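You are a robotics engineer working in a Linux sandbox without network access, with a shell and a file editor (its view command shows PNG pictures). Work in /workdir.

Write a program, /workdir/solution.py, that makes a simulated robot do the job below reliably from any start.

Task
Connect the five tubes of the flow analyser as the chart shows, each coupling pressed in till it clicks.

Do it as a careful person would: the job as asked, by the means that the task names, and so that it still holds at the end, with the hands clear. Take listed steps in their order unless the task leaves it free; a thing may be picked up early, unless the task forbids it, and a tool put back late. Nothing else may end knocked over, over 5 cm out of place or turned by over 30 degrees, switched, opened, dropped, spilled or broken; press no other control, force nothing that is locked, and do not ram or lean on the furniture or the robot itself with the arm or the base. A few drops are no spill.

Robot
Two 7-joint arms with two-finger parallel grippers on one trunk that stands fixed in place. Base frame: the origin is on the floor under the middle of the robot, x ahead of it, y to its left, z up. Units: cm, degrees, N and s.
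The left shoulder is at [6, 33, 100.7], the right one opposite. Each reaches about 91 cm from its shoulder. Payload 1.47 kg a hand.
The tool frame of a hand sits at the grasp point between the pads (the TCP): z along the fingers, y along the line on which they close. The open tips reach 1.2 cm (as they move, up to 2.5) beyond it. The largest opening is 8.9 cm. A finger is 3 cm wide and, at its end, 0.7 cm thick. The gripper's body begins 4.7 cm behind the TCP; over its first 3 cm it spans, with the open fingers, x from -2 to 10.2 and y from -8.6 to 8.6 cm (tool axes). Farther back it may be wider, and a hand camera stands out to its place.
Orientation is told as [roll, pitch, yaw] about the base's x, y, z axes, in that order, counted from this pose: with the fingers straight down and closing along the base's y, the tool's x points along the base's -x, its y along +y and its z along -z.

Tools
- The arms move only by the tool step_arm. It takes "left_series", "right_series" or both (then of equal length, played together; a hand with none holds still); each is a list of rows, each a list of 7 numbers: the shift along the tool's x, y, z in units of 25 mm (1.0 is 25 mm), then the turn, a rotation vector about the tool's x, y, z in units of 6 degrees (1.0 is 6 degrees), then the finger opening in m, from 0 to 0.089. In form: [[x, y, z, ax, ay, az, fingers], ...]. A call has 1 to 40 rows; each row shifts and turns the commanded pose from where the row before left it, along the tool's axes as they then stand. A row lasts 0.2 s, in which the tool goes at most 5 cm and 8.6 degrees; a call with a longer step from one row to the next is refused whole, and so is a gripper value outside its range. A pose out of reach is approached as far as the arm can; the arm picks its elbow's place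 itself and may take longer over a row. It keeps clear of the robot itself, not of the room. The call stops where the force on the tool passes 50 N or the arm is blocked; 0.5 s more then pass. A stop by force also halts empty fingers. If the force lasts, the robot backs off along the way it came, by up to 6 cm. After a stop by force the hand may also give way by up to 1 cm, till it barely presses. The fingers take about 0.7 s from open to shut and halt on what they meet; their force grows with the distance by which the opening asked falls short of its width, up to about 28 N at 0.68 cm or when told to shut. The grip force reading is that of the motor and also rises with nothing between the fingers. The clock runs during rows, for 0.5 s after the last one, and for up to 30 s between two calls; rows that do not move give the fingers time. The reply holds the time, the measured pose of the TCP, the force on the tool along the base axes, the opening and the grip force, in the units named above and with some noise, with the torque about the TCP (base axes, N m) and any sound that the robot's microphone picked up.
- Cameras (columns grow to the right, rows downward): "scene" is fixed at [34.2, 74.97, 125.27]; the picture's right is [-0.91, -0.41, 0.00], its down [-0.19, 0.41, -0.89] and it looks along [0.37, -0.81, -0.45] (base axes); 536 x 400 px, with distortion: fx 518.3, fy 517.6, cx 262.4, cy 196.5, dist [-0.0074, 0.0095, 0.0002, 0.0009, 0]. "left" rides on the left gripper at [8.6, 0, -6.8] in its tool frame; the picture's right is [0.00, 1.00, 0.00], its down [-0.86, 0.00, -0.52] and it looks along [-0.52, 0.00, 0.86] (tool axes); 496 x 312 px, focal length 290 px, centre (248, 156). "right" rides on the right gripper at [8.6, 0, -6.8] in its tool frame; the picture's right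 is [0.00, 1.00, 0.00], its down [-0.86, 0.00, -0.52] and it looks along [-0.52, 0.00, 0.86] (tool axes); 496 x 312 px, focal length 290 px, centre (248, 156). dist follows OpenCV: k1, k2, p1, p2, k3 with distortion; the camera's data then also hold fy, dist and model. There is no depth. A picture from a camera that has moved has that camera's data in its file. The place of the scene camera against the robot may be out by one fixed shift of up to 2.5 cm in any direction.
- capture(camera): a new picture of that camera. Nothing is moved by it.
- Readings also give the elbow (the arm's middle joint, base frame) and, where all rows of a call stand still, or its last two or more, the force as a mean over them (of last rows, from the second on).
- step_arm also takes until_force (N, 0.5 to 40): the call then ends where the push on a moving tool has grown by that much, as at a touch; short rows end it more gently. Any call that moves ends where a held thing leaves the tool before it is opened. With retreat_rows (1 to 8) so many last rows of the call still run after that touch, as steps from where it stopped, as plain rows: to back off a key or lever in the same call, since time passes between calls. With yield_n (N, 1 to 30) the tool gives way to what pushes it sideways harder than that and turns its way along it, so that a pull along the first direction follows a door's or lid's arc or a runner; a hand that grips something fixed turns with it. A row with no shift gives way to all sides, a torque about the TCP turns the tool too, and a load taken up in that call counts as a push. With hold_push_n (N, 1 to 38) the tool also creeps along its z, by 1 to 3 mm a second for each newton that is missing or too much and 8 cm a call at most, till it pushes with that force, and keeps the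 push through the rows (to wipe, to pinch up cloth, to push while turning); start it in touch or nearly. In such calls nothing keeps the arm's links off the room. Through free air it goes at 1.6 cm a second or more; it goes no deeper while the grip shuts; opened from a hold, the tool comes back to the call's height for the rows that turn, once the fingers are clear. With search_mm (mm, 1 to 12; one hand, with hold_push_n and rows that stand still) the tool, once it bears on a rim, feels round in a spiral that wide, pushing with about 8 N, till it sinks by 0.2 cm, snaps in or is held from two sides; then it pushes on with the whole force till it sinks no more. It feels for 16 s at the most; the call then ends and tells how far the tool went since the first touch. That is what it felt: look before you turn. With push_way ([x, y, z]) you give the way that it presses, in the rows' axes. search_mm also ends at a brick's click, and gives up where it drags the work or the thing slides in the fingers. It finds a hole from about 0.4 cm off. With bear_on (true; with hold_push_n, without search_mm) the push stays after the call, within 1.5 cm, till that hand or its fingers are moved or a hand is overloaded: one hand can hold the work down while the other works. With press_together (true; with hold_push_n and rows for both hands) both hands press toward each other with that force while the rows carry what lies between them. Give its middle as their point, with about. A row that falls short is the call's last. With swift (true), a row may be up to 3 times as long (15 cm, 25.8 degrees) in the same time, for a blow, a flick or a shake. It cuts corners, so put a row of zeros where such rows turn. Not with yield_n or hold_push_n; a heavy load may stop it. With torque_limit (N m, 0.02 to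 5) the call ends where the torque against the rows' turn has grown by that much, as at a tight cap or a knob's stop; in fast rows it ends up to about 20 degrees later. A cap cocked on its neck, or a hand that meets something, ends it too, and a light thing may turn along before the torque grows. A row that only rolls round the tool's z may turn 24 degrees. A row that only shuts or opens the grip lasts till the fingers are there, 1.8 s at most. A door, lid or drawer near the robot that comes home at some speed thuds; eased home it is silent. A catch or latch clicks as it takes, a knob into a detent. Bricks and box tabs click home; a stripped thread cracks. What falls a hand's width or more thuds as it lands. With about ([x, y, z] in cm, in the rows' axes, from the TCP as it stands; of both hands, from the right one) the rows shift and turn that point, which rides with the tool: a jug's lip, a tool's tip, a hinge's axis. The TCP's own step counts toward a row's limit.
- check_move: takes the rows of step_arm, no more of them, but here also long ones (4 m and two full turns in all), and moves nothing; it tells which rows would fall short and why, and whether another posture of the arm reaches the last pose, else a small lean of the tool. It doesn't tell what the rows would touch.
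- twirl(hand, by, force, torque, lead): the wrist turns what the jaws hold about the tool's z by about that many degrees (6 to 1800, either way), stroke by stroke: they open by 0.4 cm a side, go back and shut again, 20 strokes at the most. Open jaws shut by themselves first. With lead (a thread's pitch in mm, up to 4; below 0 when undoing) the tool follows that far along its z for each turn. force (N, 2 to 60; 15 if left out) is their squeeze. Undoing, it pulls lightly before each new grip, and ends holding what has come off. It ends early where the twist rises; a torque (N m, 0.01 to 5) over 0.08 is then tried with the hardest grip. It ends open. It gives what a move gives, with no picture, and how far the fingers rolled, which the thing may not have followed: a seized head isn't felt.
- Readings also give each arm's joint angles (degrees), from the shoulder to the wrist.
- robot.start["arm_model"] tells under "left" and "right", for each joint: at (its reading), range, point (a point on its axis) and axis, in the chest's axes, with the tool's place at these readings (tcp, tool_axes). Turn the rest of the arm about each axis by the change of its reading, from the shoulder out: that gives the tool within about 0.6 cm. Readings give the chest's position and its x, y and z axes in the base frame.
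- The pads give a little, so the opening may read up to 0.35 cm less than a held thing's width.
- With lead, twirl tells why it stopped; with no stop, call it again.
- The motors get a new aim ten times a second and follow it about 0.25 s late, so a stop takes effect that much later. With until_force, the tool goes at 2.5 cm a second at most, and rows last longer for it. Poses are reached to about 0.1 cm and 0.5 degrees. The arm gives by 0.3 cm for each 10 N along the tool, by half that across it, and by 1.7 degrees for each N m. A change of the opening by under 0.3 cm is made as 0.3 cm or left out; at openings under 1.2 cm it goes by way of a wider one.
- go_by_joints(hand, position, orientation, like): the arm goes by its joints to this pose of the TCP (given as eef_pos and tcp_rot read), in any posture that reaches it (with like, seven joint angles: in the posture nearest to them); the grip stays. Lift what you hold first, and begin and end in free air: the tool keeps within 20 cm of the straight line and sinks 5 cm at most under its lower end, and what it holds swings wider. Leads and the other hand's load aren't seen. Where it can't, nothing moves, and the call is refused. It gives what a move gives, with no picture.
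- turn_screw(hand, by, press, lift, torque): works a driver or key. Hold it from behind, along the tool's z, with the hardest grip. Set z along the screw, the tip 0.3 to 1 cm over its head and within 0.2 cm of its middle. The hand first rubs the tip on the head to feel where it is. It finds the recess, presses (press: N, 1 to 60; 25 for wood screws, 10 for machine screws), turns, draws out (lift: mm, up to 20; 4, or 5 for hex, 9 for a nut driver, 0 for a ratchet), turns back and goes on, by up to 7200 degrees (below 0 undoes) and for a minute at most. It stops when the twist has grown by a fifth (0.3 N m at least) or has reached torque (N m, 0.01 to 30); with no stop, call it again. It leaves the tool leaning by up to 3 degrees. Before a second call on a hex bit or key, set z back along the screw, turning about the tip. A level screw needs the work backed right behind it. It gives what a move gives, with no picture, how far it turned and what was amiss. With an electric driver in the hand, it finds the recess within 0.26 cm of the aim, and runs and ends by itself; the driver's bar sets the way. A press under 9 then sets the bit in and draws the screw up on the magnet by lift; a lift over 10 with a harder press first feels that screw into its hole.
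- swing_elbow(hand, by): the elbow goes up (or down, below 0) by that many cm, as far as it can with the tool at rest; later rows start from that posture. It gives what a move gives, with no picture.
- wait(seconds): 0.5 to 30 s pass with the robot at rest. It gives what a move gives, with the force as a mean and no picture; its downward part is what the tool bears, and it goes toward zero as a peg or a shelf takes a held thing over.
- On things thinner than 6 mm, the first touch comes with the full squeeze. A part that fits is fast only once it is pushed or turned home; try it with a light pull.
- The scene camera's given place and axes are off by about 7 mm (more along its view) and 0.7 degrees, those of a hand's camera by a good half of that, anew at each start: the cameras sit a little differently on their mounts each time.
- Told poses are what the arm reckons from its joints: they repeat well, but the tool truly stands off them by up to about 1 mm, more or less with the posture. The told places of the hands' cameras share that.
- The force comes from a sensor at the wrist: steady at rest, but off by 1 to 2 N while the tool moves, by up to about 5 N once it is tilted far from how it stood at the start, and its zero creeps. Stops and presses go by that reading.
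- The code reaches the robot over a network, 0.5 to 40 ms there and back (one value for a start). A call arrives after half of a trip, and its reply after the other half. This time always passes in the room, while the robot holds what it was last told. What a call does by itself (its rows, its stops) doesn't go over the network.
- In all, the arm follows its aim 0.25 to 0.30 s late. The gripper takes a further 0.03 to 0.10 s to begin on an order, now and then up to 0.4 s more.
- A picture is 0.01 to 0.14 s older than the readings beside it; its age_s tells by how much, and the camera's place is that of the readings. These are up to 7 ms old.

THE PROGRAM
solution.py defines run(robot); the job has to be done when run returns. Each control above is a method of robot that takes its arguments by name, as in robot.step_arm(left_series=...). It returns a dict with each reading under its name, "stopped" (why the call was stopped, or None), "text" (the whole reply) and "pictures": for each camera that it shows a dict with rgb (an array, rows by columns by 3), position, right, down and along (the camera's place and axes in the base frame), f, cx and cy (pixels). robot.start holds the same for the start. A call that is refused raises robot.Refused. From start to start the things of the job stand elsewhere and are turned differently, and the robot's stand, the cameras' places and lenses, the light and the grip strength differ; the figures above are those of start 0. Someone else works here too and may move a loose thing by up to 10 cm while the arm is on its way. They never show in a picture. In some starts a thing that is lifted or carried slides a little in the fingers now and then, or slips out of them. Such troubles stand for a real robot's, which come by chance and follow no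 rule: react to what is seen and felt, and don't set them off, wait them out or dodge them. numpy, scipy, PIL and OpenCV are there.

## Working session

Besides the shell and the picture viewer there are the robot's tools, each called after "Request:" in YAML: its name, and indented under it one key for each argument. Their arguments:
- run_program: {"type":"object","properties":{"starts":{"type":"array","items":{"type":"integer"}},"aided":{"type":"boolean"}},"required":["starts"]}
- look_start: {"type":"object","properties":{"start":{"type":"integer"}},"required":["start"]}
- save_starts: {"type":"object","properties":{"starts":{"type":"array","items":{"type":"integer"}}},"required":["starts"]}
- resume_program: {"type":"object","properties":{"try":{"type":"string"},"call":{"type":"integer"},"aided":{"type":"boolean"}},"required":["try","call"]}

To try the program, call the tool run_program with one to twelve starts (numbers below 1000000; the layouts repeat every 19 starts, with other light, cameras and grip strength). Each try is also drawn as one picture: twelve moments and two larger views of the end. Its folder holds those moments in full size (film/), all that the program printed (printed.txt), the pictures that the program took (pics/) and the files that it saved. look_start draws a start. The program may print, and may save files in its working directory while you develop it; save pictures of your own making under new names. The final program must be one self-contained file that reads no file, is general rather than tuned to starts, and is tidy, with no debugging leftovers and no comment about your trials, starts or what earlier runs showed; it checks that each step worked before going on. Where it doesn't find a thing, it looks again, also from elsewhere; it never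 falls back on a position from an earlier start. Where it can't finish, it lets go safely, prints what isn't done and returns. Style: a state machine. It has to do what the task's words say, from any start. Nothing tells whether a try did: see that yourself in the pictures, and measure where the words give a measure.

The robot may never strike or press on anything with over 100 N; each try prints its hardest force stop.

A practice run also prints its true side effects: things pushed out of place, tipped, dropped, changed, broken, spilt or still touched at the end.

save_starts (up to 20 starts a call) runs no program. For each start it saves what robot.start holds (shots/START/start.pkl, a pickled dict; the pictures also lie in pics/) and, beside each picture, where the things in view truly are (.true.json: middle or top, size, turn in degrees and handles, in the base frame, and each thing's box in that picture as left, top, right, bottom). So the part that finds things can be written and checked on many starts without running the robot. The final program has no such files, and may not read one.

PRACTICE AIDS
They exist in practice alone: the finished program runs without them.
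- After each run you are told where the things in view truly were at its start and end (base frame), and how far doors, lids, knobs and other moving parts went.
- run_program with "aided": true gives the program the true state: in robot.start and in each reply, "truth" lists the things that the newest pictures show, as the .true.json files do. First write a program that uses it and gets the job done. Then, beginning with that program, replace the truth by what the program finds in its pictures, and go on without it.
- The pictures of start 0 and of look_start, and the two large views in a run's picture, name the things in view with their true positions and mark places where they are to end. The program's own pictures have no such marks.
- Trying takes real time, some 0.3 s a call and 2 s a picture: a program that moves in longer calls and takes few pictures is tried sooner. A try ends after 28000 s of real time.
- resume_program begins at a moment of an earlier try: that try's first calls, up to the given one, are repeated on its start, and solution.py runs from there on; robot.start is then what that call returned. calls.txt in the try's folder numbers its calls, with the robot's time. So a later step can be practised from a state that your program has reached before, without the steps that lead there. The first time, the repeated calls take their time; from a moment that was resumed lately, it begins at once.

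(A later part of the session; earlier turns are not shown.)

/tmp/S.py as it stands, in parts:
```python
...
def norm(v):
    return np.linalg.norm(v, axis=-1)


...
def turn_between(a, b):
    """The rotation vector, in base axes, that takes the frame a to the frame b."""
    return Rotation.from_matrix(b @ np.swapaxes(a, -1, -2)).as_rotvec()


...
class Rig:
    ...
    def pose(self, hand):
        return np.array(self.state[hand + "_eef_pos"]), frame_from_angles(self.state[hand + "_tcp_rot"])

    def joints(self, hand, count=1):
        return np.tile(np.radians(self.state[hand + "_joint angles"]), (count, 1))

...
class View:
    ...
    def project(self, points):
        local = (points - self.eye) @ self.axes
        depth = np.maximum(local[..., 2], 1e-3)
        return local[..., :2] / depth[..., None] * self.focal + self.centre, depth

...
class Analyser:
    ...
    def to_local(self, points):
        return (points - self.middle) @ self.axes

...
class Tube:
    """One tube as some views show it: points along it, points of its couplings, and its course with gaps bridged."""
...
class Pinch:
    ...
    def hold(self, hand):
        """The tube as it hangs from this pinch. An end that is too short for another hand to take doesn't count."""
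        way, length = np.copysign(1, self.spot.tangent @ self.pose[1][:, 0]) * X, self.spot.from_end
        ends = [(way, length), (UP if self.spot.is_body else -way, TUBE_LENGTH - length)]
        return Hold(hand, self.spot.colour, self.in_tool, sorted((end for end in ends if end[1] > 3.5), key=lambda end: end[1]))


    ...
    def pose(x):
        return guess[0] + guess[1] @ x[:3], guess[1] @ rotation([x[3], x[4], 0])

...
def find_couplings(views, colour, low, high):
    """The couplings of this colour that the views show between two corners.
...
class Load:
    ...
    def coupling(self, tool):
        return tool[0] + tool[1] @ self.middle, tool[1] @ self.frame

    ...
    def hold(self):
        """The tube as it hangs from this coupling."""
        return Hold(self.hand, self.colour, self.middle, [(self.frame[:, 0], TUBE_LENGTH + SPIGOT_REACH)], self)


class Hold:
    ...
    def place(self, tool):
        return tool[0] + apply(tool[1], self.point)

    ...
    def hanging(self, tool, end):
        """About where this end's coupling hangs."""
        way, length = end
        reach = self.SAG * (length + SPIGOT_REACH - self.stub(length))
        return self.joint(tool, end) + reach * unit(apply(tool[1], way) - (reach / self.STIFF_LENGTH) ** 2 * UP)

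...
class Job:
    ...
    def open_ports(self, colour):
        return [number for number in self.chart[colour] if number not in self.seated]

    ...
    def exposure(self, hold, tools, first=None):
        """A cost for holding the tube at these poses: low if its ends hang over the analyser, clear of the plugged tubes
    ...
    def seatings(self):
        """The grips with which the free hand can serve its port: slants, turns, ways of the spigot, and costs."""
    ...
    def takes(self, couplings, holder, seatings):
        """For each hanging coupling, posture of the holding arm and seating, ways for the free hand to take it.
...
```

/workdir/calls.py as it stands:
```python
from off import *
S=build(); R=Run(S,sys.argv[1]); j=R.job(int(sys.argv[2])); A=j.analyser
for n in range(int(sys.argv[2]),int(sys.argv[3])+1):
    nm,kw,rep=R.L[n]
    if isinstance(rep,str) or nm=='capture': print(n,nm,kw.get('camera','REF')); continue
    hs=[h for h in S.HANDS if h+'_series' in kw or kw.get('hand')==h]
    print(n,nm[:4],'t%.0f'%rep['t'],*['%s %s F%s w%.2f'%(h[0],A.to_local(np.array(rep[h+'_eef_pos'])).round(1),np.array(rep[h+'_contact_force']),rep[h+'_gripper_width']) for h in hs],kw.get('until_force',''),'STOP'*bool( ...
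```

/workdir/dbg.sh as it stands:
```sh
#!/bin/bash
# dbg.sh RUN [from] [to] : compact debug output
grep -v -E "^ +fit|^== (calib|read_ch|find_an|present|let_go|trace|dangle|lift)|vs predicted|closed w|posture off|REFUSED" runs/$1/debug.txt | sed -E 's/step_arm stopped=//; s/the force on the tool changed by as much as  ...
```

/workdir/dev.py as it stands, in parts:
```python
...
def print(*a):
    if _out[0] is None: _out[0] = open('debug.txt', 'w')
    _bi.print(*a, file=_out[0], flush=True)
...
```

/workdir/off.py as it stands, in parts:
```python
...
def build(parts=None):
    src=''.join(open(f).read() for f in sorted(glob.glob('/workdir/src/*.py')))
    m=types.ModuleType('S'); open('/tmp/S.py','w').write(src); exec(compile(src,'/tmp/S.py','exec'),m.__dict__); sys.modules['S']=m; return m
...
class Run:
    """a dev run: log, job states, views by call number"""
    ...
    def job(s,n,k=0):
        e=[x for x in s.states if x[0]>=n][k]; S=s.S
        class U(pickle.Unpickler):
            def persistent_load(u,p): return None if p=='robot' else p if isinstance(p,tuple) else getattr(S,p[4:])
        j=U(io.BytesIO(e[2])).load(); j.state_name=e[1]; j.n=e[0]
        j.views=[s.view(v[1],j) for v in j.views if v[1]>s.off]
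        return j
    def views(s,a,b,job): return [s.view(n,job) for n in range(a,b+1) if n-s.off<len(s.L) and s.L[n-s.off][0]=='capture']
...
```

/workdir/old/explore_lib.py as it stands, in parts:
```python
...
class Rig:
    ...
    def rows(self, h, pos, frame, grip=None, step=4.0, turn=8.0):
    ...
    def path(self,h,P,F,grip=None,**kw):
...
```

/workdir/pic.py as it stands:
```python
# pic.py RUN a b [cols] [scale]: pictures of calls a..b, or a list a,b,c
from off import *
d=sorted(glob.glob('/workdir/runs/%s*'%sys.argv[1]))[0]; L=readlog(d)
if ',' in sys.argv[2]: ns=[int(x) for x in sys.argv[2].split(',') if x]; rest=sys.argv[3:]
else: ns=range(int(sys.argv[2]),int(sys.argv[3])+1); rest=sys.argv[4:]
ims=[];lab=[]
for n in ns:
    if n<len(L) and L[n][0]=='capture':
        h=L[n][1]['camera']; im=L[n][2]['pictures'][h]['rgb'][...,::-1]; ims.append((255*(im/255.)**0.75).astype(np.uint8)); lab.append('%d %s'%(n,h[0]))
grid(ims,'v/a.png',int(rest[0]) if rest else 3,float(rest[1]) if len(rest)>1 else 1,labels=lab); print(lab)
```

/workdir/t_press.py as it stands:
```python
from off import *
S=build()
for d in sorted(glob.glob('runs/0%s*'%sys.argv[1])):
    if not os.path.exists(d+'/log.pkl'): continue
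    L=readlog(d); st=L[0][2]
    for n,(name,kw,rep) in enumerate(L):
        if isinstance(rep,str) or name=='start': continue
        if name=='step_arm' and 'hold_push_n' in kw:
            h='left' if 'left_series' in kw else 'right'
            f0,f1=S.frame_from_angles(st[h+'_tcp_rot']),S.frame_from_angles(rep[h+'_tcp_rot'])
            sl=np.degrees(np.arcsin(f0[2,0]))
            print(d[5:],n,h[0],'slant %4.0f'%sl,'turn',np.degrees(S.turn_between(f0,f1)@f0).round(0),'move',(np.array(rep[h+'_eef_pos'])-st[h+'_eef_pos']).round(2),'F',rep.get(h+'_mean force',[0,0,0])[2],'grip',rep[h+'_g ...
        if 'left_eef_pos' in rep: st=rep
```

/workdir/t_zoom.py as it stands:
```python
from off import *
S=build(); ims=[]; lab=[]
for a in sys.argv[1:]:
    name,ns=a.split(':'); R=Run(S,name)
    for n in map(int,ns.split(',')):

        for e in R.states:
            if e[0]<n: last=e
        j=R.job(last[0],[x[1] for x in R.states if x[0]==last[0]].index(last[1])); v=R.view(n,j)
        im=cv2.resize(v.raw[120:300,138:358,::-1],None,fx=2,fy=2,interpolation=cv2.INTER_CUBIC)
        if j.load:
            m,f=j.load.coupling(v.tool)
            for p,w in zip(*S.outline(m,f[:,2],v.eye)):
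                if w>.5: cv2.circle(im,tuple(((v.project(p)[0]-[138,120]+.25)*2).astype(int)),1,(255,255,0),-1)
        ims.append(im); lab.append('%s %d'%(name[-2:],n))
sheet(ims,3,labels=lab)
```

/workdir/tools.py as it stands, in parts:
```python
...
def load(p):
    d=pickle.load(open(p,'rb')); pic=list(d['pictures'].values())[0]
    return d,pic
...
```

```bash
cd /workdir && ./dbg.sh 025_start93 | tail -42 | cut -c1-220
```

```text
hand_over [529] t1136 | escort 2.3
inspect [534] t1162 | at [2.7 -5.7 20.1] p0.3 s0.9 L31.4 v5 | P8.1 r-130
inspect [555] t1205 | at [2.0 -8.5 16.7] p0.2 s0.9 L31.4 v3
take [561] t1212 | port 8 right s 15- 
carry [569] t1228 | approach 0.5 | escort 0.1
plug [570] t1246 | slid 0.0 | CLEAR | [577] snap | port 8 right s 15- way 0
leave [577] t1261
carry [581] t1272 | approach 2.7
plug [582] t1276 | slid 0.1 | [586] snap | port 7 left s 14- way -180
leave [586] t1284
survey [589] t1293 | seated [7, 8, 9, 10]
pinch [609] t1317 | pinch red right at [17.4 -43.6 -4.0] cost 2.1 from_end 6.5 tilt 33
inspect [623] t1358 | at [-4.3 6.4 41.1] p-0.0 s0.9 L6.5 v4 | P7.2 r3
inspect [635] t1376 | at [1.8 -17.6 31.9 ] p0.4 s0.8 L6.5 v4 | P6.0 r-18
inspect [647] t1396 | at [-3.9 -5.7 39.9] p0.0 s0.8 L6.5 v4 | P7.8 r4
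inspect [656] t1412 | at [-0.1 2.2 39.4] p0.4 s0.8 L6.5 v4
take [665] t1422 | port 1 left s 14- 
hand_over [673] t1436
inspect [678] t1454 | at [4.6 3.8 21.6] p-0.9 s0.3 L31.4 v4 | P4.1 r50
inspect [689] t1474 | at [-3.3 -6.6 18.4] p-0.9 s0.3 L31.4 v4
take [697] t1487 | port 4 right s 8+ 
carry [706] t1504 | approach 5.5 | escort 0.7
plug [707] t1522 | slid 0.2 | [711] snap | port 4 right s 8+ way 106
leave [711] t1531
carry [716] t1544 | approach 0.8
plug [717] t1552 | slid 0.3 | [721] snap | port 1 left s 14- way 8
leave [721] t1563
survey [724] t1571 | seated [1, 4, 7, 8, 9, 10]
pinch [744] t1596 | pinch yellow left at [8.2 31.0 -3.8] cost 0.6 from_end 6.8 tilt 9
sway [754] t1629
inspect [761] t1646 | at [-1.3 4.3 32.3] p0.3 s0.9 L6.8 v4
take [771] t1655 | port 5 right s 31- 
hand_over [779] t1672
inspect [783] t1687 | at [3.4 7.7 15.1] p-0.3 s0.9 L31.4 v4 | P10.1 r103
inspect [795] t1711 | at [1.4 5.1 16.4 ] p-0.3 s0.9 L31.4 v4 | P5.6 r-71
inspect [806] t1739 | at [1.7 5.2 16.2] p-0.3 s0.9 L31.4 v3 | P9.1 r76
inspect [812] t1753 | at [7.3 2.4 22.1] p-0.4 s0.9 L31.4 v4 | P5.3 r-80
inspect [821] t1769 | at [7.3 14.5 15.7] p-0.3 s0.9 L31.4 v4 | P9.0 r56
inspect [829] t1785 | at [5.1 8.2 11.5] p-0.3 s0.9 L31.4 v4 |SETBACK the yellow coupling can't be brought where it can be taken
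recover [839] t1800
survey [846] t1849 | seated [1, 4, 7, 8, 9, 10]
pinch [874] t1883 | pinch blue left at [-8.2 0.9 -3.5] cost 0.3 from_end 5.6 tilt 0
```

```bash
cd /workdir && cat > /tmp/x.py <<'E'
from off import *
S=build(); R=Run(S,'025_start93')
for n,name,_ in R.states:
    if 783<=n<=839 and name=='present':
        k=[x[1] for x in R.states if x[0]>=n].index('present')
        j=R.job(n,k); rig,hold=j.rig,j.hold; count=150
        se=j.seatings()
        copies = np.tile(j.coupling[0], (count, 1)), np.tile(j.coupling[1], (count, 1, 1))
        cost, _, postures, slants, turns = j.takes(copies, rig.joints(hold.hand, count), j.random.choice(se, count))
        print(n,'rounds',j.rounds,'at',j.analyser.to_local(j.coupling[0]),'pin',j.coupling[1][:,2],'spig',j.coupling[1][:,0],'take %.1f'%cost.min(),'expo %.1f'%j.exposure(hold, rig.pose(hold.hand), j.coupling[0]),'finite',np.isfinite(cost).sum(),len(cost), 'seat',len(se), se[:,3].min().round(1), 'holder', rig.pose(hold.hand)[1][:,2], j.analyser.to_local(rig.pose(hold.hand)[0]))
        if n<800: print(se)
E
python3 - < /tmp/x.py; grep -A3 presentation runs/025_start93/debug.txt | tail -32 | grep -v "^--" | cut -c1-170
```

```text
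792 rounds 0 at [ 3.47  7.79 15.19] pin [-0.76  0.53 -0.38] spig [-0.21  0.36  0.91] take inf expo 0.5 finite 0 1 seat 30 0.0 holder [ 0.63  0.61 -0.48] [ 1.39  4.3  44.65]
[[-0.45  0.    0.79  2.46]
 [-0.35  0.    0.26  1.09]
 [-0.25  0.    0.    0.53]
 [-0.15  0.    0.    0.4 ]
 [-0.05  0.    0.    0.27]
 [ 0.05  0.    0.    0.13]
 [ 0.15  0.    0.    0.  ]
 [ 0.25  0.    0.    0.1 ]
 [ 0.35  0.    0.    0.33]
 [ 0.45  0.    0.    0.7 ]
 [ 0.55  0.    0.    0.18]
 [ 0.65  0.    0.    0.33]
 [ 0.75  0.    0.    0.47]
 [ 0.85  0.    0.    3.21]
 [ 0.95  0.    0.    4.29]
 [ 1.05  0.    0.    5.38]
 [-0.45  3.14  0.    1.5 ]
 [-0.35  3.14  0.    1.  ]
 [-0.25  3.14  0.    0.64]
 [-0.15  3.14  0.    0.4 ]
 [-0.05  3.14  0.    0.27]
 [ 0.05  3.14  0.    0.13]
 [ 0.15  3.14  0.    0.01]
 [ 0.25  3.14  0.    0.05]
 [ 0.35  3.14  0.26  0.45]
 [ 0.45  3.14  0.79  1.66]
 [ 0.55  3.14  1.31  2.38]
 [ 0.65  3.14  3.4   2.73]
 [ 0.75  3.14  3.14  3.12]
 [ 0.85  3.14  3.14  6.43]]
803 rounds 1 at [ 1.4   5.13 16.4 ] pin [ 0.45  0.8  -0.39] spig [0.26 0.3  0.92] take 10.3 expo 4.3 finite 2 596 seat 30 0.0 holder [ 0.42  0.8  -0.43] [-0.5   1.   40.17]
811 rounds 2 at [ 1.7   5.21 16.28] pin [-0.28  0.89 -0.36] spig [-0.1   0.34  0.93] take inf expo 0.9 finite 0 8 seat 30 0.0 holder [ 0.68  0.48 -0.55] [-0.65  2.31 44.21]
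819 rounds 3 at [ 7.37  2.45 22.12] pin [ 0.52  0.75 -0.41] spig [0.09 0.43 0.9 ] take inf expo 6.4 finite 0 373 seat 30 0.0 holder [ 0.45  0.76 -0.46] [ 5.51 -1.16 46.09]
828 rounds 4 at [ 7.34 14.51 15.75] pin [-0.57  0.75 -0.35] spig [-0.13  0.34  0.93] take inf expo 3.1 finite 0 1 seat 30 0.0 holder [ 0.39  0.81 -0.43] [ 6.58 10.43 42.65]
839 rounds 5 at [ 5.15  8.28 11.54] pin [ 0.28  0.88 -0.39] spig [-0.06  0.42  0.91] take inf expo 4.6 finite 0 252 seat 30 0.0 holder [ 0.38  0.39 -0.84] [ 3.3   5.44 38.52]
     vs predicted [ 1.82  1.28 -0.42] [ -2. -29. -48.] views 4
     at [-0.15  2.24 39.48] pin [ 0.13 -0.87  0.47] spigot [-0.38  0.39  0.84] vs hang [-1.7  -4.37 -0.45] len 6.5  views 4
     presentation 4.125294270198978 roll 50 fingers [ 0.04 -0.74 -0.67] to [-2.47 -6.98 18.7 ] pin [ 0.01  0.35 -0.94]
== inspect [689] t1474 real3018
     vs predicted [-0.89  0.38 -0.28] [  5.   0. -20.] views 4
     at [-3.36 -6.6  18.42] pin [ 0.14  0.4  -0.91] spigot [-0.22  0.91  0.36] vs hang [-0.06 -7.04  4.83] len 31.4  views 4
     presentation 10.131525343492967 roll 103 fingers [ 0.42  0.8  -0.43] to [-4.44  6.6  15.1 ] pin [-0.1  -0.9  -0.42]
== inspect [795] t1711 real3665
     vs predicted [ 5.84 -1.47  1.3 ] [ -5.  -1. 158.] views 4
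     at [ 1.4   5.13 16.4 ] pin [ 0.45  0.8  -0.39] spigot [0.26 0.3  0.92] vs hang [ 1.6   2.67 -0.3 ] len 31.4  views 4
     presentation 5.614522090486467 roll -71 fingers [ 0.69  0.48 -0.55] to [-2.6   2.71 17.5 ] pin [ 0.27 -0.87 -0.42]
== inspect [806] t1739 real3772
     vs predicted [ 4.3   2.5  -1.22] [   1.    7. -179.] views 3
     at [ 1.7   5.21 16.28] pin [-0.28  0.89 -0.36] spigot [-0.1   0.34  0.93] vs hang [ 5.24 -0.47 -1.58] len 31.4  views 3
     presentation 9.1952056176336 roll 76 fingers [ 0.45  0.76 -0.47] to [ 1.06  0.78 21.16] pin [ 0.26 -0.88 -0.38]
== inspect [812] t1753 real3829
     vs predicted [6.31 1.68 0.97] [ -9.   4. 132.] views 4
     at [ 7.37  2.45 22.12] pin [ 0.52  0.75 -0.41] spigot [0.09 0.43 0.9 ] vs hang [ 1.15  2.18 -0.45] len 31.4  views 4
     presentation 5.327800736995252 roll -80 fingers [ 0.39  0.81 -0.43] to [ 3.62  9.98 16.3 ] pin [ 0.23 -0.88 -0.42]
== inspect [821] t1769 real3887
     vs predicted [ 3.72  4.53 -0.55] [ -25.   -5. -163.] views 4
     at [ 7.34 14.51 15.75] pin [-0.57  0.75 -0.35] spigot [-0.13  0.34  0.93] vs hang [ 4.72  2.3  -1.1 ] len 31.4  views 4
     presentation 9.096994516547998 roll 56 fingers [ 0.38  0.39 -0.84] to [ 3.59  4.   12.48] pin [ 0.9   0.2  -0.38]
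== inspect [829] t1785 real3953
     vs predicted [ 1.56  4.28 -0.94] [-12. -10.  65.] views 4
     at [ 5.15  8.28 11.54] pin [ 0.28  0.88 -0.39] spigot [-0.06  0.42  0.91] vs hang [ 1.8  -0.95 -1.95] len 31.4  views 4
```

```bash
cd /workdir && cat > t_pred.py <<'E'
from off import *
S=build(); rows=[]
for d in sorted(glob.glob('runs/02[1-9]_start*')+glob.glob('runs/03*_start*')):
    try: R=Run(S,os.path.basename(d))
    except Exception as e: continue
    st=R.states
    def J(i):
        class U(pickle.Unpickler):
            def persistent_load(u,p): return None if p=='robot' else p if isinstance(p,tuple) else getattr(S,p[4:],object)
        return U(io.BytesIO(st[i][2])).load()
    for i in range(len(st)-2):
        if [x[1] for x in st[i:i+3]]==['present','inspect','present']:
            try: a,b,c=J(i),J(i+1),J(i+2)
            except Exception as e: print(d,e); break
            h=a.hold; t0,t1=a.rig.pose(h.hand),b.rig.pose(h.hand)
            err=np.degrees(S.norm(S.turn_between(b.coupling[1],c.coupling[1])))
            rows.append((h.ends[0][1],S.norm(t0[1][2]-t1[1][2]),np.degrees(S.norm(S.turn_between(a.coupling[1],b.coupling[1]))),(t0[1]@h.ends[0][0])[2],(t1[1]@h.ends[0][0])[2],-t0[1][2,2],-t1[1][2,2],err,S.norm(b.coupling[0]-c.coupling[0]),a.rounds,st[i+3][1]=='take' if i+3<len(st) else 0))
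A=np.array(rows,float); print('L dg turn up0 up1 down0 down1 err dpos round took')
for lo,hi in((0,12),(12,40)):
    B=A[(A[:,0]>lo)&(A[:,0]<=hi)]; print(B[np.argsort(B[:,1])].round(1))
E
python3 t_pred.py
```

```text
L dg turn up0 up1 down0 down1 err dpos round took
[[  5.4   0.3  35.1   0.6   0.5   0.8   0.7  22.3   0.5   1.    1. ]
 [  6.6   0.5  61.9   0.    0.4   0.9   0.9  26.8   0.2   0.    1. ]
 [  9.8   0.6  29.3  -0.2  -0.6   1.    0.8  45.3   2.2   0.    0. ]
 [  9.8   0.7  29.2  -0.6  -0.8   0.8   0.3  86.2   2.3   1.    0. ]
 [  6.5   0.7  48.1   0.8   0.3   0.4   0.9  56.2   2.3   2.    1. ]
 [  5.4   0.8  68.1  -0.9  -0.8   0.4   0.3  31.6   2.5   2.    1. ]
 [ 11.6   0.8 139.3  -0.2   0.5   1.    0.8  27.9   2.3   2.    0. ]
 [  6.5   0.8 114.7  -0.4   0.2   0.9   0.9  30.3   4.    0.    1. ]
 [  6.5   0.8  50.    0.8   0.2   0.4   1.   58.    3.5   0.    0. ]
 [  7.3   0.8 106.6  -0.2   0.1   1.    0.8  38.4   5.4   0.    1. ]
 [  6.5   0.8  54.4   0.2   0.8   1.    0.4  81.1   3.7   1.    0. ]
 [  6.5   0.8  78.1  -0.8  -0.9   0.4   0.2  21.7   0.8   1.    1. ]
 [  6.3   0.9  90.5  -0.2   0.5   0.8   0.9  59.9   2.2   0.    1. ]
 [ 11.6   0.9  41.8   0.2  -0.2   0.5   1.   29.    3.3   1.    0. ]
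 [  5.4   1.   73.6  -0.2   0.6   0.9   0.8  39.7   1.2   0.    0. ]
 [ 11.6   1.1 102.    0.5   0.4   0.8   0.4  56.5   3.    0.    0. ]
 [ 11.6   1.1 154.7   0.1   0.2   1.    0.5  47.4   3.9   0.    0. ]
 [  5.4   1.2 112.3  -0.1   0.6   0.9   0.6  66.4   1.1   0.    1. ]
 [ 11.6   1.3  74.1   0.8  -0.3   0.4   0.9  35.1   5.1   3.    1. ]
 [  6.5   1.3 121.9   0.2   0.7   0.9   0.2  66.4   3.    0.    0. ]
 [  6.8   1.4 153.7  -0.4   0.9   0.8   0.4   8.9   1.5   0.    1. ]
 [  6.5   1.4 113.4   0.5  -0.8   0.7   0.4  90.4   4.1   0.    0. ]
 [  5.3   1.4 121.3  -0.5   0.3   0.8   0.6  79.9   6.5   0.    1. ]
 [  5.4   1.5 129.9  -0.    0.5   0.9   0.3 112.9   8.    0.    0. ]
 [  5.4   1.5  72.    0.5  -0.9   0.3   0.4  83.4   2.8   1.    0. ]
 [  9.8   1.5 129.7  -0.8   0.3   0.3   0.9 107.8   4.3   2.    0. ]
 [  5.5   1.5 131.   -0.8   0.5   0.6   0.5  52.6   4.2   0.    1. ]
 [ 11.6   1.6  44.2   0.4  -0.9   0.4   0.5  70.6   4.8   1.    0. ]
 [ 11.6   1.8  79.9  -0.9   0.8   0.5   0.4  60.6   5.7   2.    0. ]
 [  6.5   1.8 140.8  -0.9   0.6   0.3   0.3  47.5   3.5   2.    1. ]
 [  6.5   1.9  91.4   0.7  -0.9   0.2   0.3 100.1   2.3   1.    0. ]]
[[ 31.4   0.1  29.1  -0.7  -0.7   0.6   0.5   8.7   0.6   0.    1. ]
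 [ 31.4   0.1  51.7  -0.2  -0.3   0.6   0.6  10.8   0.4   1.    1. ]
 [ 31.4   0.2  51.4  -0.2  -0.4   0.6   0.4   9.5   0.4   0.    1. ]
 [ 31.4   0.2  38.9  -0.    0.1   0.9   0.9  20.5   1.5   0.    1. ]
 [ 31.4   0.3  48.2  -0.5  -0.6   0.7   0.7  20.7   1.    0.    1. ]
 [ 24.5   0.4  17.6   0.4   0.2   0.8   0.6  14.5   1.7   0.    1. ]
 [ 31.4   0.4  68.2   0.3   0.2   0.9   0.8  19.6   2.5   0.    1. ]
 [ 20.2   0.4  98.9  -0.3   0.    0.9   1.    5.8   0.9   0.    1. ]
 [ 31.4   0.4  23.4  -0.4  -0.1   0.8   0.5  16.8   1.3   0.    1. ]
 [ 31.4   0.4  46.4  -0.6  -0.5   0.6   0.6  21.5   1.1   0.    1. ]
 [ 23.4   0.4   8.5   0.1  -0.3   0.7   0.8  10.8   1.    3.    1. ]
 [ 31.4   0.4  18.2  -0.2   0.2   0.8   0.5   2.4   1.8   0.    1. ]
 [ 31.4   0.5 103.1  -0.4  -0.6   1.    0.9  20.1   2.2   0.    1. ]
 [ 23.4   0.5  27.   -0.4  -0.8   0.4   0.5  14.9   1.2   1.    0. ]
 [ 27.1   0.6  73.4  -0.3   0.3   0.9   0.9  11.1   2.6   2.    1. ]
 [ 31.4   0.6 100.7  -0.8  -0.7   0.9   1.   49.8   3.6   3.    1. ]
 [ 31.4   0.6 131.9   0.4   0.5   0.9   0.9  56.1   2.6   0.    1. ]
 [ 22.4   0.6 163.4  -0.4   0.2   0.9   1.   22.8   1.4   0.    1. ]
 [ 31.4   0.7 138.1  -0.2  -0.8   0.9   0.9  29.5   1.9   0.    1. ]
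 [ 31.4   0.7 103.8  -0.2  -0.5   0.9   0.9   4.7   1.7   0.    1. ]
 [ 31.4   0.7  63.7  -0.3  -0.2   0.8   0.6  42.6   1.3   0.    0. ]
 [ 31.4   0.7 114.4   0.4   0.8   0.4   0.8  67.2   4.7   4.    0. ]
 [ 17.1   0.8 118.7  -0.1   0.2   0.9   0.9  41.7   1.8   0.    1. ]
 [ 31.4   0.8  60.9  -0.2  -0.7   0.7   0.7  50.1   2.7   0.    1. ]
 [ 31.4   0.8  88.6  -0.1   0.7   0.7   1.   20.5   4.1   0.    1. ]
 [ 31.4   0.9  97.3  -0.2   0.7   0.8   0.9  10.9   3.1   0.    1. ]
 [ 23.4   0.9   4.2  -0.8   0.1   0.5   0.7 175.9   2.8   2.    0. ]
 [ 31.4   0.9 113.   -0.3   0.6   0.7   1.   74.2   6.5   0.    1. ]
 [ 31.4   1.  131.3  -0.1  -0.3   0.8   0.7  24.7   4.4   0.    1. ]
 [ 31.4   1.  154.9  -0.1   0.4   0.8   0.9  67.9   1.8   0.    1. ]
 [ 23.5   1.1 110.4   0.2  -0.7   0.8   0.7  75.5   0.8   0.    1. ]
 [ 31.4   1.1  77.2  -0.6  -0.3   0.7   0.7  89.    3.3   0.    1. ]
 [ 31.4   1.1 128.9   1.    0.4   0.5   0.4 165.1   5.9   3.    0. ]
 [ 31.4   1.2 132.5   1.    0.3   0.4   0.6 178.9   5.1   1.    0. ]
 [ 31.4   1.2 179.6   0.3   1.    0.6   0.5 131.9   6.6   2.    0. ]
 [ 31.4   1.3  61.   -0.5  -0.    0.6   0.7  26.4   4.4   0.    1. ]
 [ 31.4   1.3  91.6  -0.3  -0.8   0.7   0.5 111.2   3.9   0.    0. ]
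 [ 31.4   1.3 103.8  -0.8  -0.7   0.5   0.6  89.5   4.7   1.    1. ]
 [ 23.4   1.3  25.   -0.3  -0.4   0.9   0.4  24.4   1.1   0.    0. ]
 [ 31.4   1.5 119.3  -0.1   1.    0.5   0.4 158.4   6.2   0.    0. ]]
```

```bash
cd /workdir && ./dbg.sh 025_start93 380 470 | cut -c1-200; python3 pic.py 025_start93 395 432 4 0.9
```

```text
['398 r', '401 r', '402 l', '407 r', '413 r', '415 r', '424 l', '427 l', '428 r']
```

View /workdir/v/a.png

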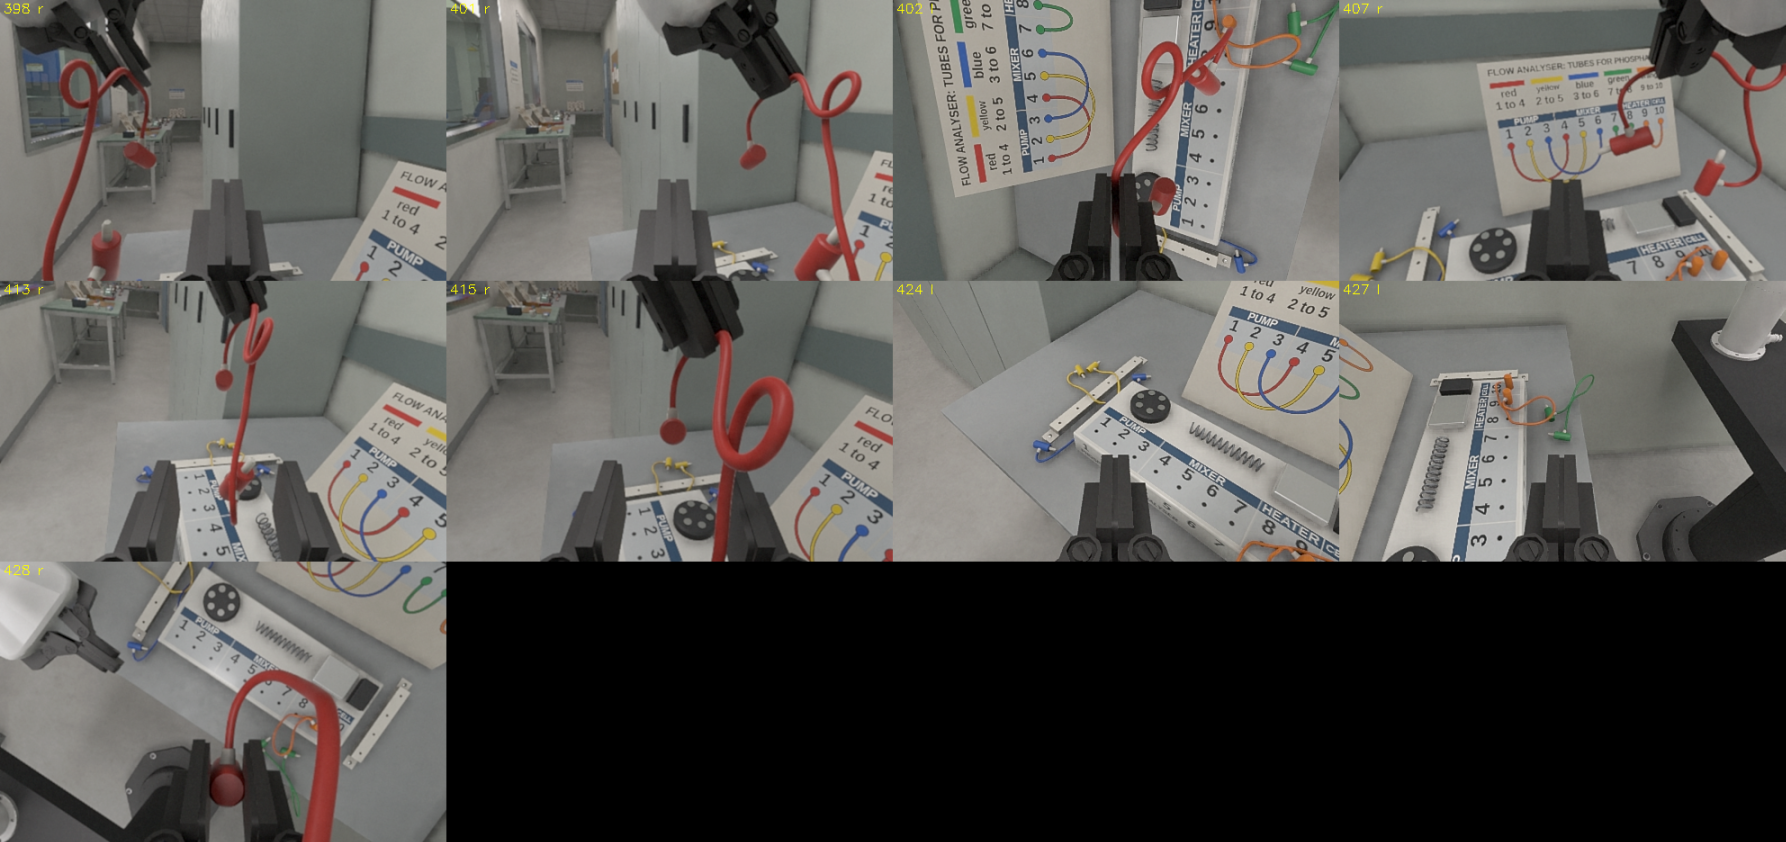

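```bash
cd /workdir && cat > /tmp/x.py <<'E'
from off import *
S=build(); R=Run(S,'025_start91')
j=R.job(105); print(j.state_name); hold=j.hold; tool=j.rig.pose(hold.hand); g=hold.hanging(tool,hold.ends[0])
V=R.views(105,122,j); print([v.n for v in V], j.analyser.to_local(g), j.analyser.to_local(hold.place(tool)))
for v in V: print(v.n,v.camera.hand,j.analyser.to_local(v.eye), v.project(g), v.masks['orange'].sum())
print(S.find_couplings(V,'orange',g-20,g+20))
T=S.Tube(V,'orange',j.rig.room,g-25,g+35); print(len(T.points),[j.analyser.to_local(b.mean(0)) for b in T.bodies]); print(j.analyser.to_local(T.points)[::6])
E
python3 - < /tmp/x.py; python3 pic.py 025_start91 105 122 4 0.9
```

```text
inspect
[108, 110, 111, 113, 116, 119, 121] [  1.68 -10.67  13.14] [-0.79 -6.48 39.57]
108 right [-13.8   -1.41  33.22] (array([318.27, 162.28]), np.float64(26.21825775480842)) 4221
110 right [-23.21  -1.84  18.78] (array([321.53, 143.8 ]), np.float64(26.14987485983312)) 2416
111 left [-3.72 -9.37 50.86] (array([319.3 , 168.04]), np.float64(36.97873482217737)) 5843
113 right [-17.79 -15.08  38.29] (array([187.59, 204.97]), np.float64(31.023316042996562)) 7795
116 right [  5.55 -23.79  27.37] (array([ 77.25, 260.93]), np.float64(16.245387498722984)) 822
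119 right [-16.32 -30.6   26.71] (array([316.58, 266.43]), np.float64(27.434310994739665)) 2513
121 right [ -7.55 -22.01  35.77] (array([272.88, 205.41]), np.float64(26.463616183017827)) 2944
[]
0 []
[]
['108 r', '110 r', '111 l', '113 r', '116 r', '119 r', '121 r']
```

View /workdir/v/a.png

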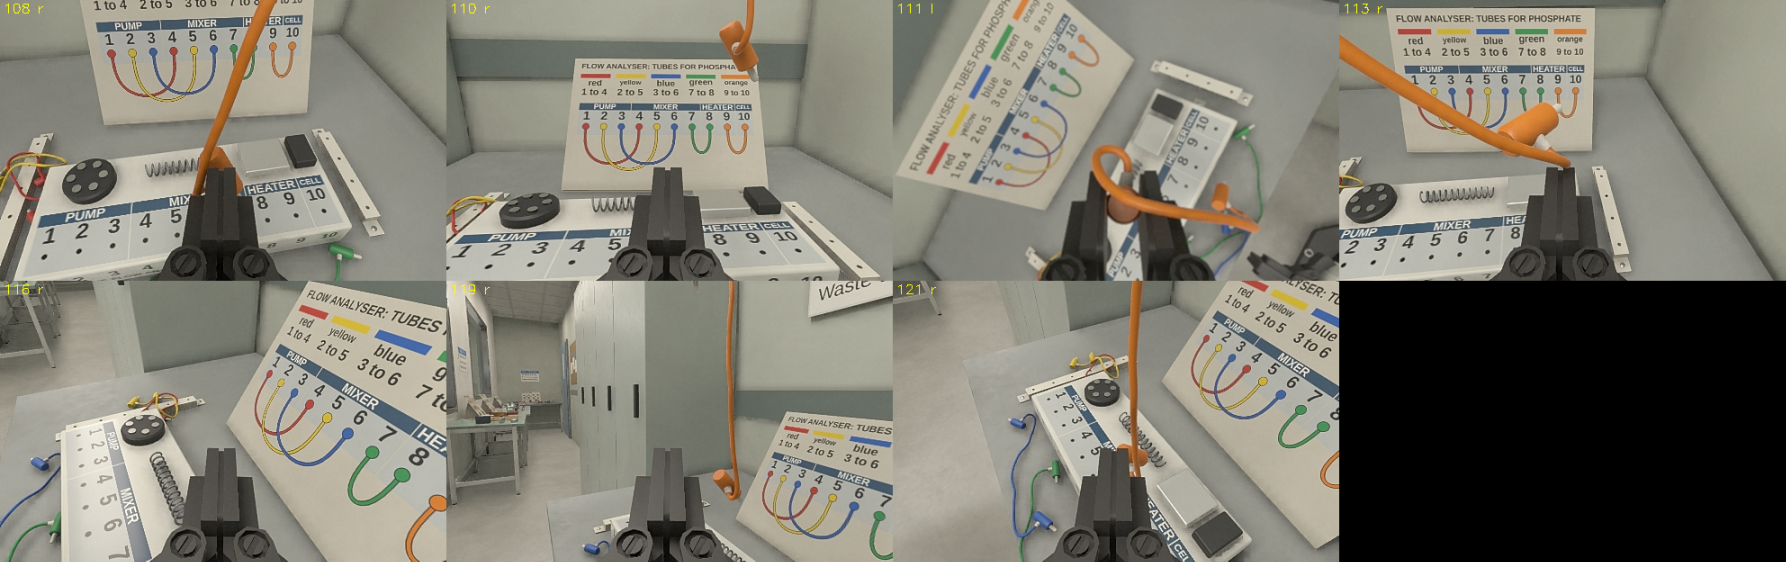

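```bash
cd /workdir && cat > t_rider.py <<'E'
from off import *
import time
S=build()
for d in sorted(glob.glob('runs/02[345]_start*')):
    R=Run(S,os.path.basename(d)); out=[]
    for i,(n,name,_) in enumerate(R.states):
        if name!='trace': continue
        k=[x[1] for x in R.states if x[0]>=n].index('trace')
        try: j=R.job(n,k)
        except Exception as e: print(d,e); break
        hold=j.hold; place=hold.place(j.rig.pose(hold.hand))
        low,high=place+[(-15,-15,0),(15,15,3)]; low[2]=j.analyser.middle[2]+5
        cnt={c:len(S.Tube(j.views,c,j.rig.room,low,high).course) for c in S.COLOURS if j.open_ports(c)}
        out.append('%d:%s%d%s'%(n,hold.colour[0],cnt.pop(hold.colour),''.join(' +%s%d'%(c,v) for c,v in cnt.items() if v)))
    print(os.path.basename(d),' | '.join(out),flush=True)
E
OMP_NUM_THREADS=1 timeout 550 python3 t_rider.py
```

```text
Traceback (most recent call last):
  File "/workdir/t_rider.py", line 5, in <module>
    R=Run(S,os.path.basename(d)); out=[]
  File "/workdir/off.py", line 67, in __init__
    s.S=S; s.d=sorted(glob.glob('/workdir/runs/%s*'%name))[0]; s.L=readlog(s.d); s.states=[]
                                                                   ~~~~~~~^^^^^
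  File "/workdir/off.py", line 8, in readlog
    with open(d+'/log.pkl','rb') as f:
         ~~~~^^^^^^^^^^^^^^^^^^^
FileNotFoundError: [Errno 2] No such file or directory: '/workdir/runs/023_start27/log.pkl'
```

```bash
cd /workdir && ls -d runs/02*; ls runs/02*/log.pkl; df -h . | tail -1; sed -i "s#for d in sorted(glob.glob('runs/02\[345\]_start\*')):#for d in sorted(os.path.dirname(f) for f in glob.glob('runs/02[1-5]_start*/log.pkl')):#" t_rider.py && OMP_NUM_THREADS=1 timeout 550 python3 t_rider.py
```

```text
runs/020_start57
runs/020_start59
runs/020_start63
runs/021_start25
runs/021_start27
runs/021_start34
runs/022_start27
runs/023_start27
runs/024_start65
runs/024_start72
runs/024_start74
runs/025_start80
runs/025_start91
runs/025_start93
runs/020_start57/log.pkl
runs/020_start59/log.pkl
runs/020_start63/log.pkl
runs/021_start25/log.pkl
runs/021_start27/log.pkl
runs/021_start34/log.pkl
runs/024_start65/log.pkl
runs/024_start72/log.pkl
runs/024_start74/log.pkl
runs/025_start80/log.pkl
runs/025_start91/log.pkl
runs/025_start93/log.pkl
/dev/vda        252G  7.1G   75G   9% /
021_start25 62:b100 +red11 | 83:b65 +red81 | 143:r102 | 151:r71 | 186:r58 | 214:r62
021_start27 65:o132 | 92:o125 | 113:o123 | 141:o168 | 149:o81 | 171:o19 | 191:o21
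021_start34 61:o117 | 92:o35 | 211:o5 | 243:o58
024_start65 73:o125 | 110:o23 | 195:g92 | 221:g64 | 288:b70 | 312:b65 | 378:y123 | 410:y68 | 439:y68 | 516:r148 | 580:r25
024_start72 63:o113 | 104:o0 | 182:b153 | 189:b49 | 231:b58 | 300:g57 | 330:g69 | 415:y134 +red70 | 506:r117 | 517:r54 | 550:r63 | 624:y138 +green36 | 678:y153 +green41 | 766:y80 +green50 | 827:y85 +green21
024_start74 69:o114 | 79:o88 | 101:o68 | 174:r114 | 210:r84 | 271:r69 | 355:g70 | 371:g68 | 402:g54 | 482:y67 | 514:y51
025_start80 73:o60 | 107:o83 | 173:g15 | 234:g56 | 354:g8 | 434:b59 | 455:b61 | 729:r73 +yellow27 | 751:r46 +yellow50
025_start91 69:o101 | 185:b84 | 195:b80 | 229:b62 | 297:g54 | 333:g67 | 412:o106 | 461:o47 | 584:o41
025_start93 66:o116 | 76:o74 | 102:o26 | 130:o76 | 246:o178 | 254:o91 | 317:o52 | 407:r149 | 521:g104 | 552:g51 | 634:r166 | 688:r53 | 771:y85 +blue9 | 792:y68
```

```bash
cd /workdir && ./dbg.sh 025_start93 | grep -n "^plug" | head -3 | cut -c1-700; python3 t_press.py 25 2>&1 | tail -32; python3 t_zoom.py 025_start93:155,159,166,173,180
```

```text
17:plug [150] t298 | slid 0.2 | [154] went: [-0.0, -0.1, -0.6] | slid 0.3 | CLEAR | [162] went: [0.2, -0.7, -0.5] | slid 0.1 | CLEAR | [170] went: [-0.0, -0.3, -0.6] | slid 0.0 | CLEAR | [178] went: [0.1, -0.5, -0.5] | slid 0.0 | CLEAR | [186] went: [0.1, -0.4, -0.5] |SETBACK the orange coupling doesn't click into port 9
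34:plug [333] t731 | slid 0.1 | [337] snap | port 10 right s 43+ way 15
37:plug [346] t762 | slid 0.0 | [350] snap | port 9 left s 43- way 68
025_start80 256 r slant   43 turn [ 0. -0.  0.] move [ 0.03  0.01 -1.05] F 12.41 grip 28.0 dt 3.8 SNAP search  it sank and bears again,
025_start80 266 l slant  -12 turn [-1.  3. -0.] move [ 0.41 -0.61 -0.54] F 9.42 grip 27.3 dt 17.2 None search None
025_start80 376 l slant   43 turn [ 0.  1. -0.] move [-0.15 -0.01 -1.09] F 12.08 grip 28.1 dt 4.0 SNAP search  it sank and bears again,
025_start80 386 r slant   23 turn [-1. -1. -0.] move [ 0.09  0.05 -0.8 ] F 11.63 grip 27.6 dt 3.6 None search  it sank and bears again,
025_start80 394 r slant   23 turn [-0.  0. -1.] move [-0.03  0.05 -1.12] F 12.66 grip 27.8 dt 3.9 SNAP search  it sank and bears again,
025_start80 477 l slant    3 turn [ 0. -1.  0.] move [ 0.13 -0.06 -1.84] F 13.69 grip 28.4 dt 4.4 SNAP search  it sank and bears again,
025_start80 486 r slant   43 turn [-0.  1.  0.] move [ 0.03  0.   -1.15] F 12.67 grip 27.7 dt 3.6 SNAP search  it sank and bears again,
025_start80 776 l slant   38 turn [-0.  2.  0.] move [-0.09  0.05 -1.16] F 11.85 grip 27.7 dt 3.5 SNAP search  it sank and bears again,
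025_start80 789 r slant   31 turn [ 0. -0.  0.] move [-0.14  0.04 -1.12] F 4.79 grip 22.5 dt 1.9 None search  the held thing left the 
025_start91 243 l slant   43 turn [-0.  1. -0.] move [-0.03  0.05 -1.1 ] F 12.81 grip 27.9 dt 3.5 SNAP search  it sank and bears again,
025_start91 252 r slant   43 turn [-0.  2. -0.] move [-0.08 -0.07 -1.12] F 12.86 grip 27.5 dt 3.7 SNAP search  it sank and bears again,
025_start91 356 l slant   20 turn [-2.  0. -1.] move [ 0.12  0.   -1.09] F 12.21 grip 27.5 dt 3.8 SNAP search  it sank and bears again,
025_start91 365 r slant  -15 turn [-0.  0. -0.] move [ 0.01  0.02 -1.14] F 12.82 grip 28.2 dt 3.9 SNAP search  it sank and bears again,
025_start91 483 l slant   44 turn [-1.  2.  1.] move [-0.1   0.11 -1.19] F 12.89 grip 27.7 dt 3.5 SNAP search  it sank and bears again,
025_start91 492 r slant    9 turn [-0.  1. -0.] move [-0.03 -0.13 -0.86] F 13.92 grip 27.5 dt 3.4 None search  it sank and bears again,
025_start91 500 r slant    9 turn [-0.  1. -0.] move [-0.1  -0.14 -0.85] F 11.22 grip 28.2 dt 3.6 None search  it sank and bears again,
025_start91 508 r slant    9 turn [-0.  1.  0.] move [-0.08 -0.08 -0.88] F 10.62 grip 28.3 dt 4.1 None search  it sank and bears again,
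025_start91 516 r slant    9 turn [-1. -0. -0.] move [-0.04 -0.04 -0.82] F 11.04 grip 27.3 dt 3.0 None search  it sank and bears again,
025_start91 524 r slant    9 turn [-0.  0. -1.] move [ 0.03 -0.03 -0.76] F 11.18 grip 27.9 dt 3.1 None search  it sank and bears again,
025_start91 598 l slant   37 turn [-0.  2. -1.] move [-0.12  0.07 -1.17] F 12.68 grip 27.9 dt 3.5 SNAP search  it sank and bears again,
025_start91 609 r slant   21 turn [1. 1. 0.] move [-0.09  0.06 -1.15] F 14.42 grip 27.3 dt 3.5 SNAP search  it sank and bears again,
025_start93 154 l slant   43 turn [0. 3. 1.] move [-0.07 -0.11 -0.89] F 15.93 grip 27.9 dt 4.6 None search  it sank and bears again,
025_start93 162 l slant   43 turn [-2. -1.  0.] move [ 0.25 -0.78 -0.59] F 10.88 grip 28.3 dt 14.2 None search  it sank and bears again,
025_start93 170 l slant   43 turn [-0.  1.  1.] move [-0.04 -0.31 -0.63] F 8.42 grip 28.0 dt 10.5 None search  it sank and bears again,
025_start93 178 l slant   44 turn [-0. -1. -0.] move [ 0.14 -0.56 -0.54] F 10.51 grip 28.5 dt 13.8 None search  it sank and bears again,
025_start93 186 l slant   44 turn [-1. -1. -1.] move [ 0.18 -0.49 -0.53] F 10.67 grip 28.0 dt 13.9 None search  it sank and bears again,
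025_start93 337 r slant   43 turn [0. 2. 0.] move [-0.16  0.   -1.14] F 12.55 grip 27.8 dt 3.7 SNAP search  it sank and bears again,
025_start93 350 l slant   43 turn [1. 1. 0.] move [-0.03  0.04 -1.12] F 12.7 grip 27.4 dt 3.5 SNAP search  it sank and bears again,
025_start93 577 r slant   14 turn [-0. -0. -0.] move [-0.01  0.25 -1.27] F 13.25 grip 27.9 dt 3.7 SNAP search  it sank and bears again,
025_start93 586 l slant   14 turn [0. 0. 0.] move [ 0.04 -0.03 -1.07] F 11.62 grip 27.9 dt 4.1 SNAP search  it sank and bears again,
025_start93 711 r slant    8 turn [ 1. -1. -1.] move [ 0.03  0.13 -1.55] F 15.94 grip 27.7 dt 4.8 SNAP search  it sank and bears again,
025_start93 721 l slant   14 turn [-1.  0. -0.] move [-0.19  0.09 -1.2 ] F 10.28 grip 28.0 dt 6.7 SNAP search  it sank and bears again,Traceback (most recent call last):
  File "/workdir/t_zoom.py", line 9, in <module>
    j=R.job(last[0],[x[1] for x in R.states if x[0]==last[0]].index(last[1])); v=R.view(n,j)
                                                                                 ~~~~~~^^^^^
  File "/workdir/off.py", line 76, in view
    _,kw,rep=s.L[n-s.off]; h=kw['camera']; st=s.state_at(n); S=s.S
                             ~~^^^^^^^^^^
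KeyError: 'camera'
```

```bash
cd /workdir && cat t_zoom.py t_press.py; python3 calls.py 025_start93 152 175 | cut -c1-200
```

```text
from off import *
S=build(); ims=[]; lab=[]
for a in sys.argv[1:]:
    name,ns=a.split(':'); R=Run(S,name)
    for n in map(int,ns.split(',')):

        for e in R.states:
            if e[0]<n: last=e
        j=R.job(last[0],[x[1] for x in R.states if x[0]==last[0]].index(last[1])); v=R.view(n,j)
        im=cv2.resize(v.raw[120:300,138:358,::-1],None,fx=2,fy=2,interpolation=cv2.INTER_CUBIC)
        if j.load:
            m,f=j.load.coupling(v.tool)
            for p,w in zip(*S.outline(m,f[:,2],v.eye)):
                if w>.5: cv2.circle(im,tuple(((v.project(p)[0]-[138,120]+.25)*2).astype(int)),1,(255,255,0),-1)
        ims.append(im); lab.append('%s %d'%(name[-2:],n))
sheet(ims,3,labels=lab)
from off import *
S=build()
for d in sorted(glob.glob('runs/0%s*'%sys.argv[1])):
    if not os.path.exists(d+'/log.pkl'): continue
    L=readlog(d); st=L[0][2]
    for n,(name,kw,rep) in enumerate(L):
        if isinstance(rep,str) or name=='start': continue
        if name=='step_arm' and 'hold_push_n' in kw:
            h='left' if 'left_series' in kw else 'right'
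            f0,f1=S.frame_from_angles(st[h+'_tcp_rot']),S.frame_from_angles(rep[h+'_tcp_rot'])
            sl=np.degrees(np.arcsin(f0[2,0]))
            print(d[5:],n,h[0],'slant %4.0f'%sl,'turn',np.degrees(S.turn_between(f0,f1)@f0).round(0),'move',(np.array(rep[h+'_eef_pos'])-st[h+'_eef_pos']).round(2),'F',rep.get(h+'_mean force',[0,0,0])[2],'grip',rep[h+'_grasp_force'],'dt %.1f'%(rep['t']-st['t']),rep.get('heard') and 'SNAP', 'search' if 'search_mm' in kw else 'plain',str(rep['stopped']).split(':')[-1][:25])
        if 'left_eef_pos' in rep: st=rep
152 step t300 l [ -0.3 -12.7   5.5] F[-1.   1.  -0.1] w1.49 5  
153 step t302 l [ -0.3 -12.7   4.7] F[-1.3  1.5  0.3] w1.49 3 STOP 
154 step t307 l [ -0.4 -12.8   3.8] F[-1.3  1.7  1. ] w1.49  STOP 
155 step t309 l [ -0.4 -12.9   6.7] F[-0.8  1.  -0.2] w1.49 20  
156 capture left
157 step t311 l [ -0.7 -11.3   5.5] F[-0.9  0.8  0.1] w1.49 5  
158 step t313 l [ -0.8 -11.3   4.5] F[-0.9  0.7  0.2] w1.49 3 STOP 
159 step t318 l [ -1.2 -13.2   4.5] F[-1.1  1.3  0. ] w1.49 5  
160 step t319 l [ -0.4 -12.5   5.5] F[-0.8  1.3  0.1] w1.49 5  
161 step t321 l [ -0.4 -12.4   4.5] F[-0.5  0.7  0.4] w1.49 3 STOP 
162 step t335 l [ -0.2 -13.2   3.9] F[-1.4  1.5  1.2] w1.49  STOP 
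163 step t338 l [ -0.1 -13.3   6.8] F[-0.8  0.9  0. ] w1.49 20  
164 capture left
165 step t340 l [ -1.2 -11.7   5.4] F[-0.9  1.1 -0.2] w1.49 5  
166 step t342 l [ -1.2 -11.6   4.4] F[-0.5  1.1  0.6] w1.49 3 STOP 
167 step t347 l [ -0.4 -13.4   4.4] F[-0.9  1.1  0.1] w1.49 5  
168 step t348 l [ -0.4 -12.5   5.4] F[-0.5  1.2 -0.3] w1.49 5  
169 step t350 l [ -0.3 -12.4   4.4] F[-0.7  0.7  0.5] w1.49 3 STOP 
170 step t361 l [ -0.4 -12.8   3.8] F[-1.3  1.2  0.7] w1.49  STOP 
171 step t363 l [ -0.4 -12.8   6.8] F[-0.9  1.5 -0.3] w1.49 20  
172 capture left
173 step t365 l [ -0.8 -13.3   5.4] F[-0.8  1.4  0. ] w1.49 5  
174 step t367 l [ -0.8 -13.6   4.4] F[-0.4  1.   1.2] w1.49 3 STOP 
175 step t372 l [  0.8 -12.3   4.5] F[-0.7  0.8  0.3] w1.49 5  
```

```bash
cd /workdir && python3 t_zoom.py 025_start93:151,156,164,180,147,149 2>&1 | tail -1; python3 calls.py 025_start93 136 151 | grep capt
```

```text
KeyError: 'camera'
136 capture left
139 capture left
140 capture right
145 capture left
147 capture left
151 capture left
```

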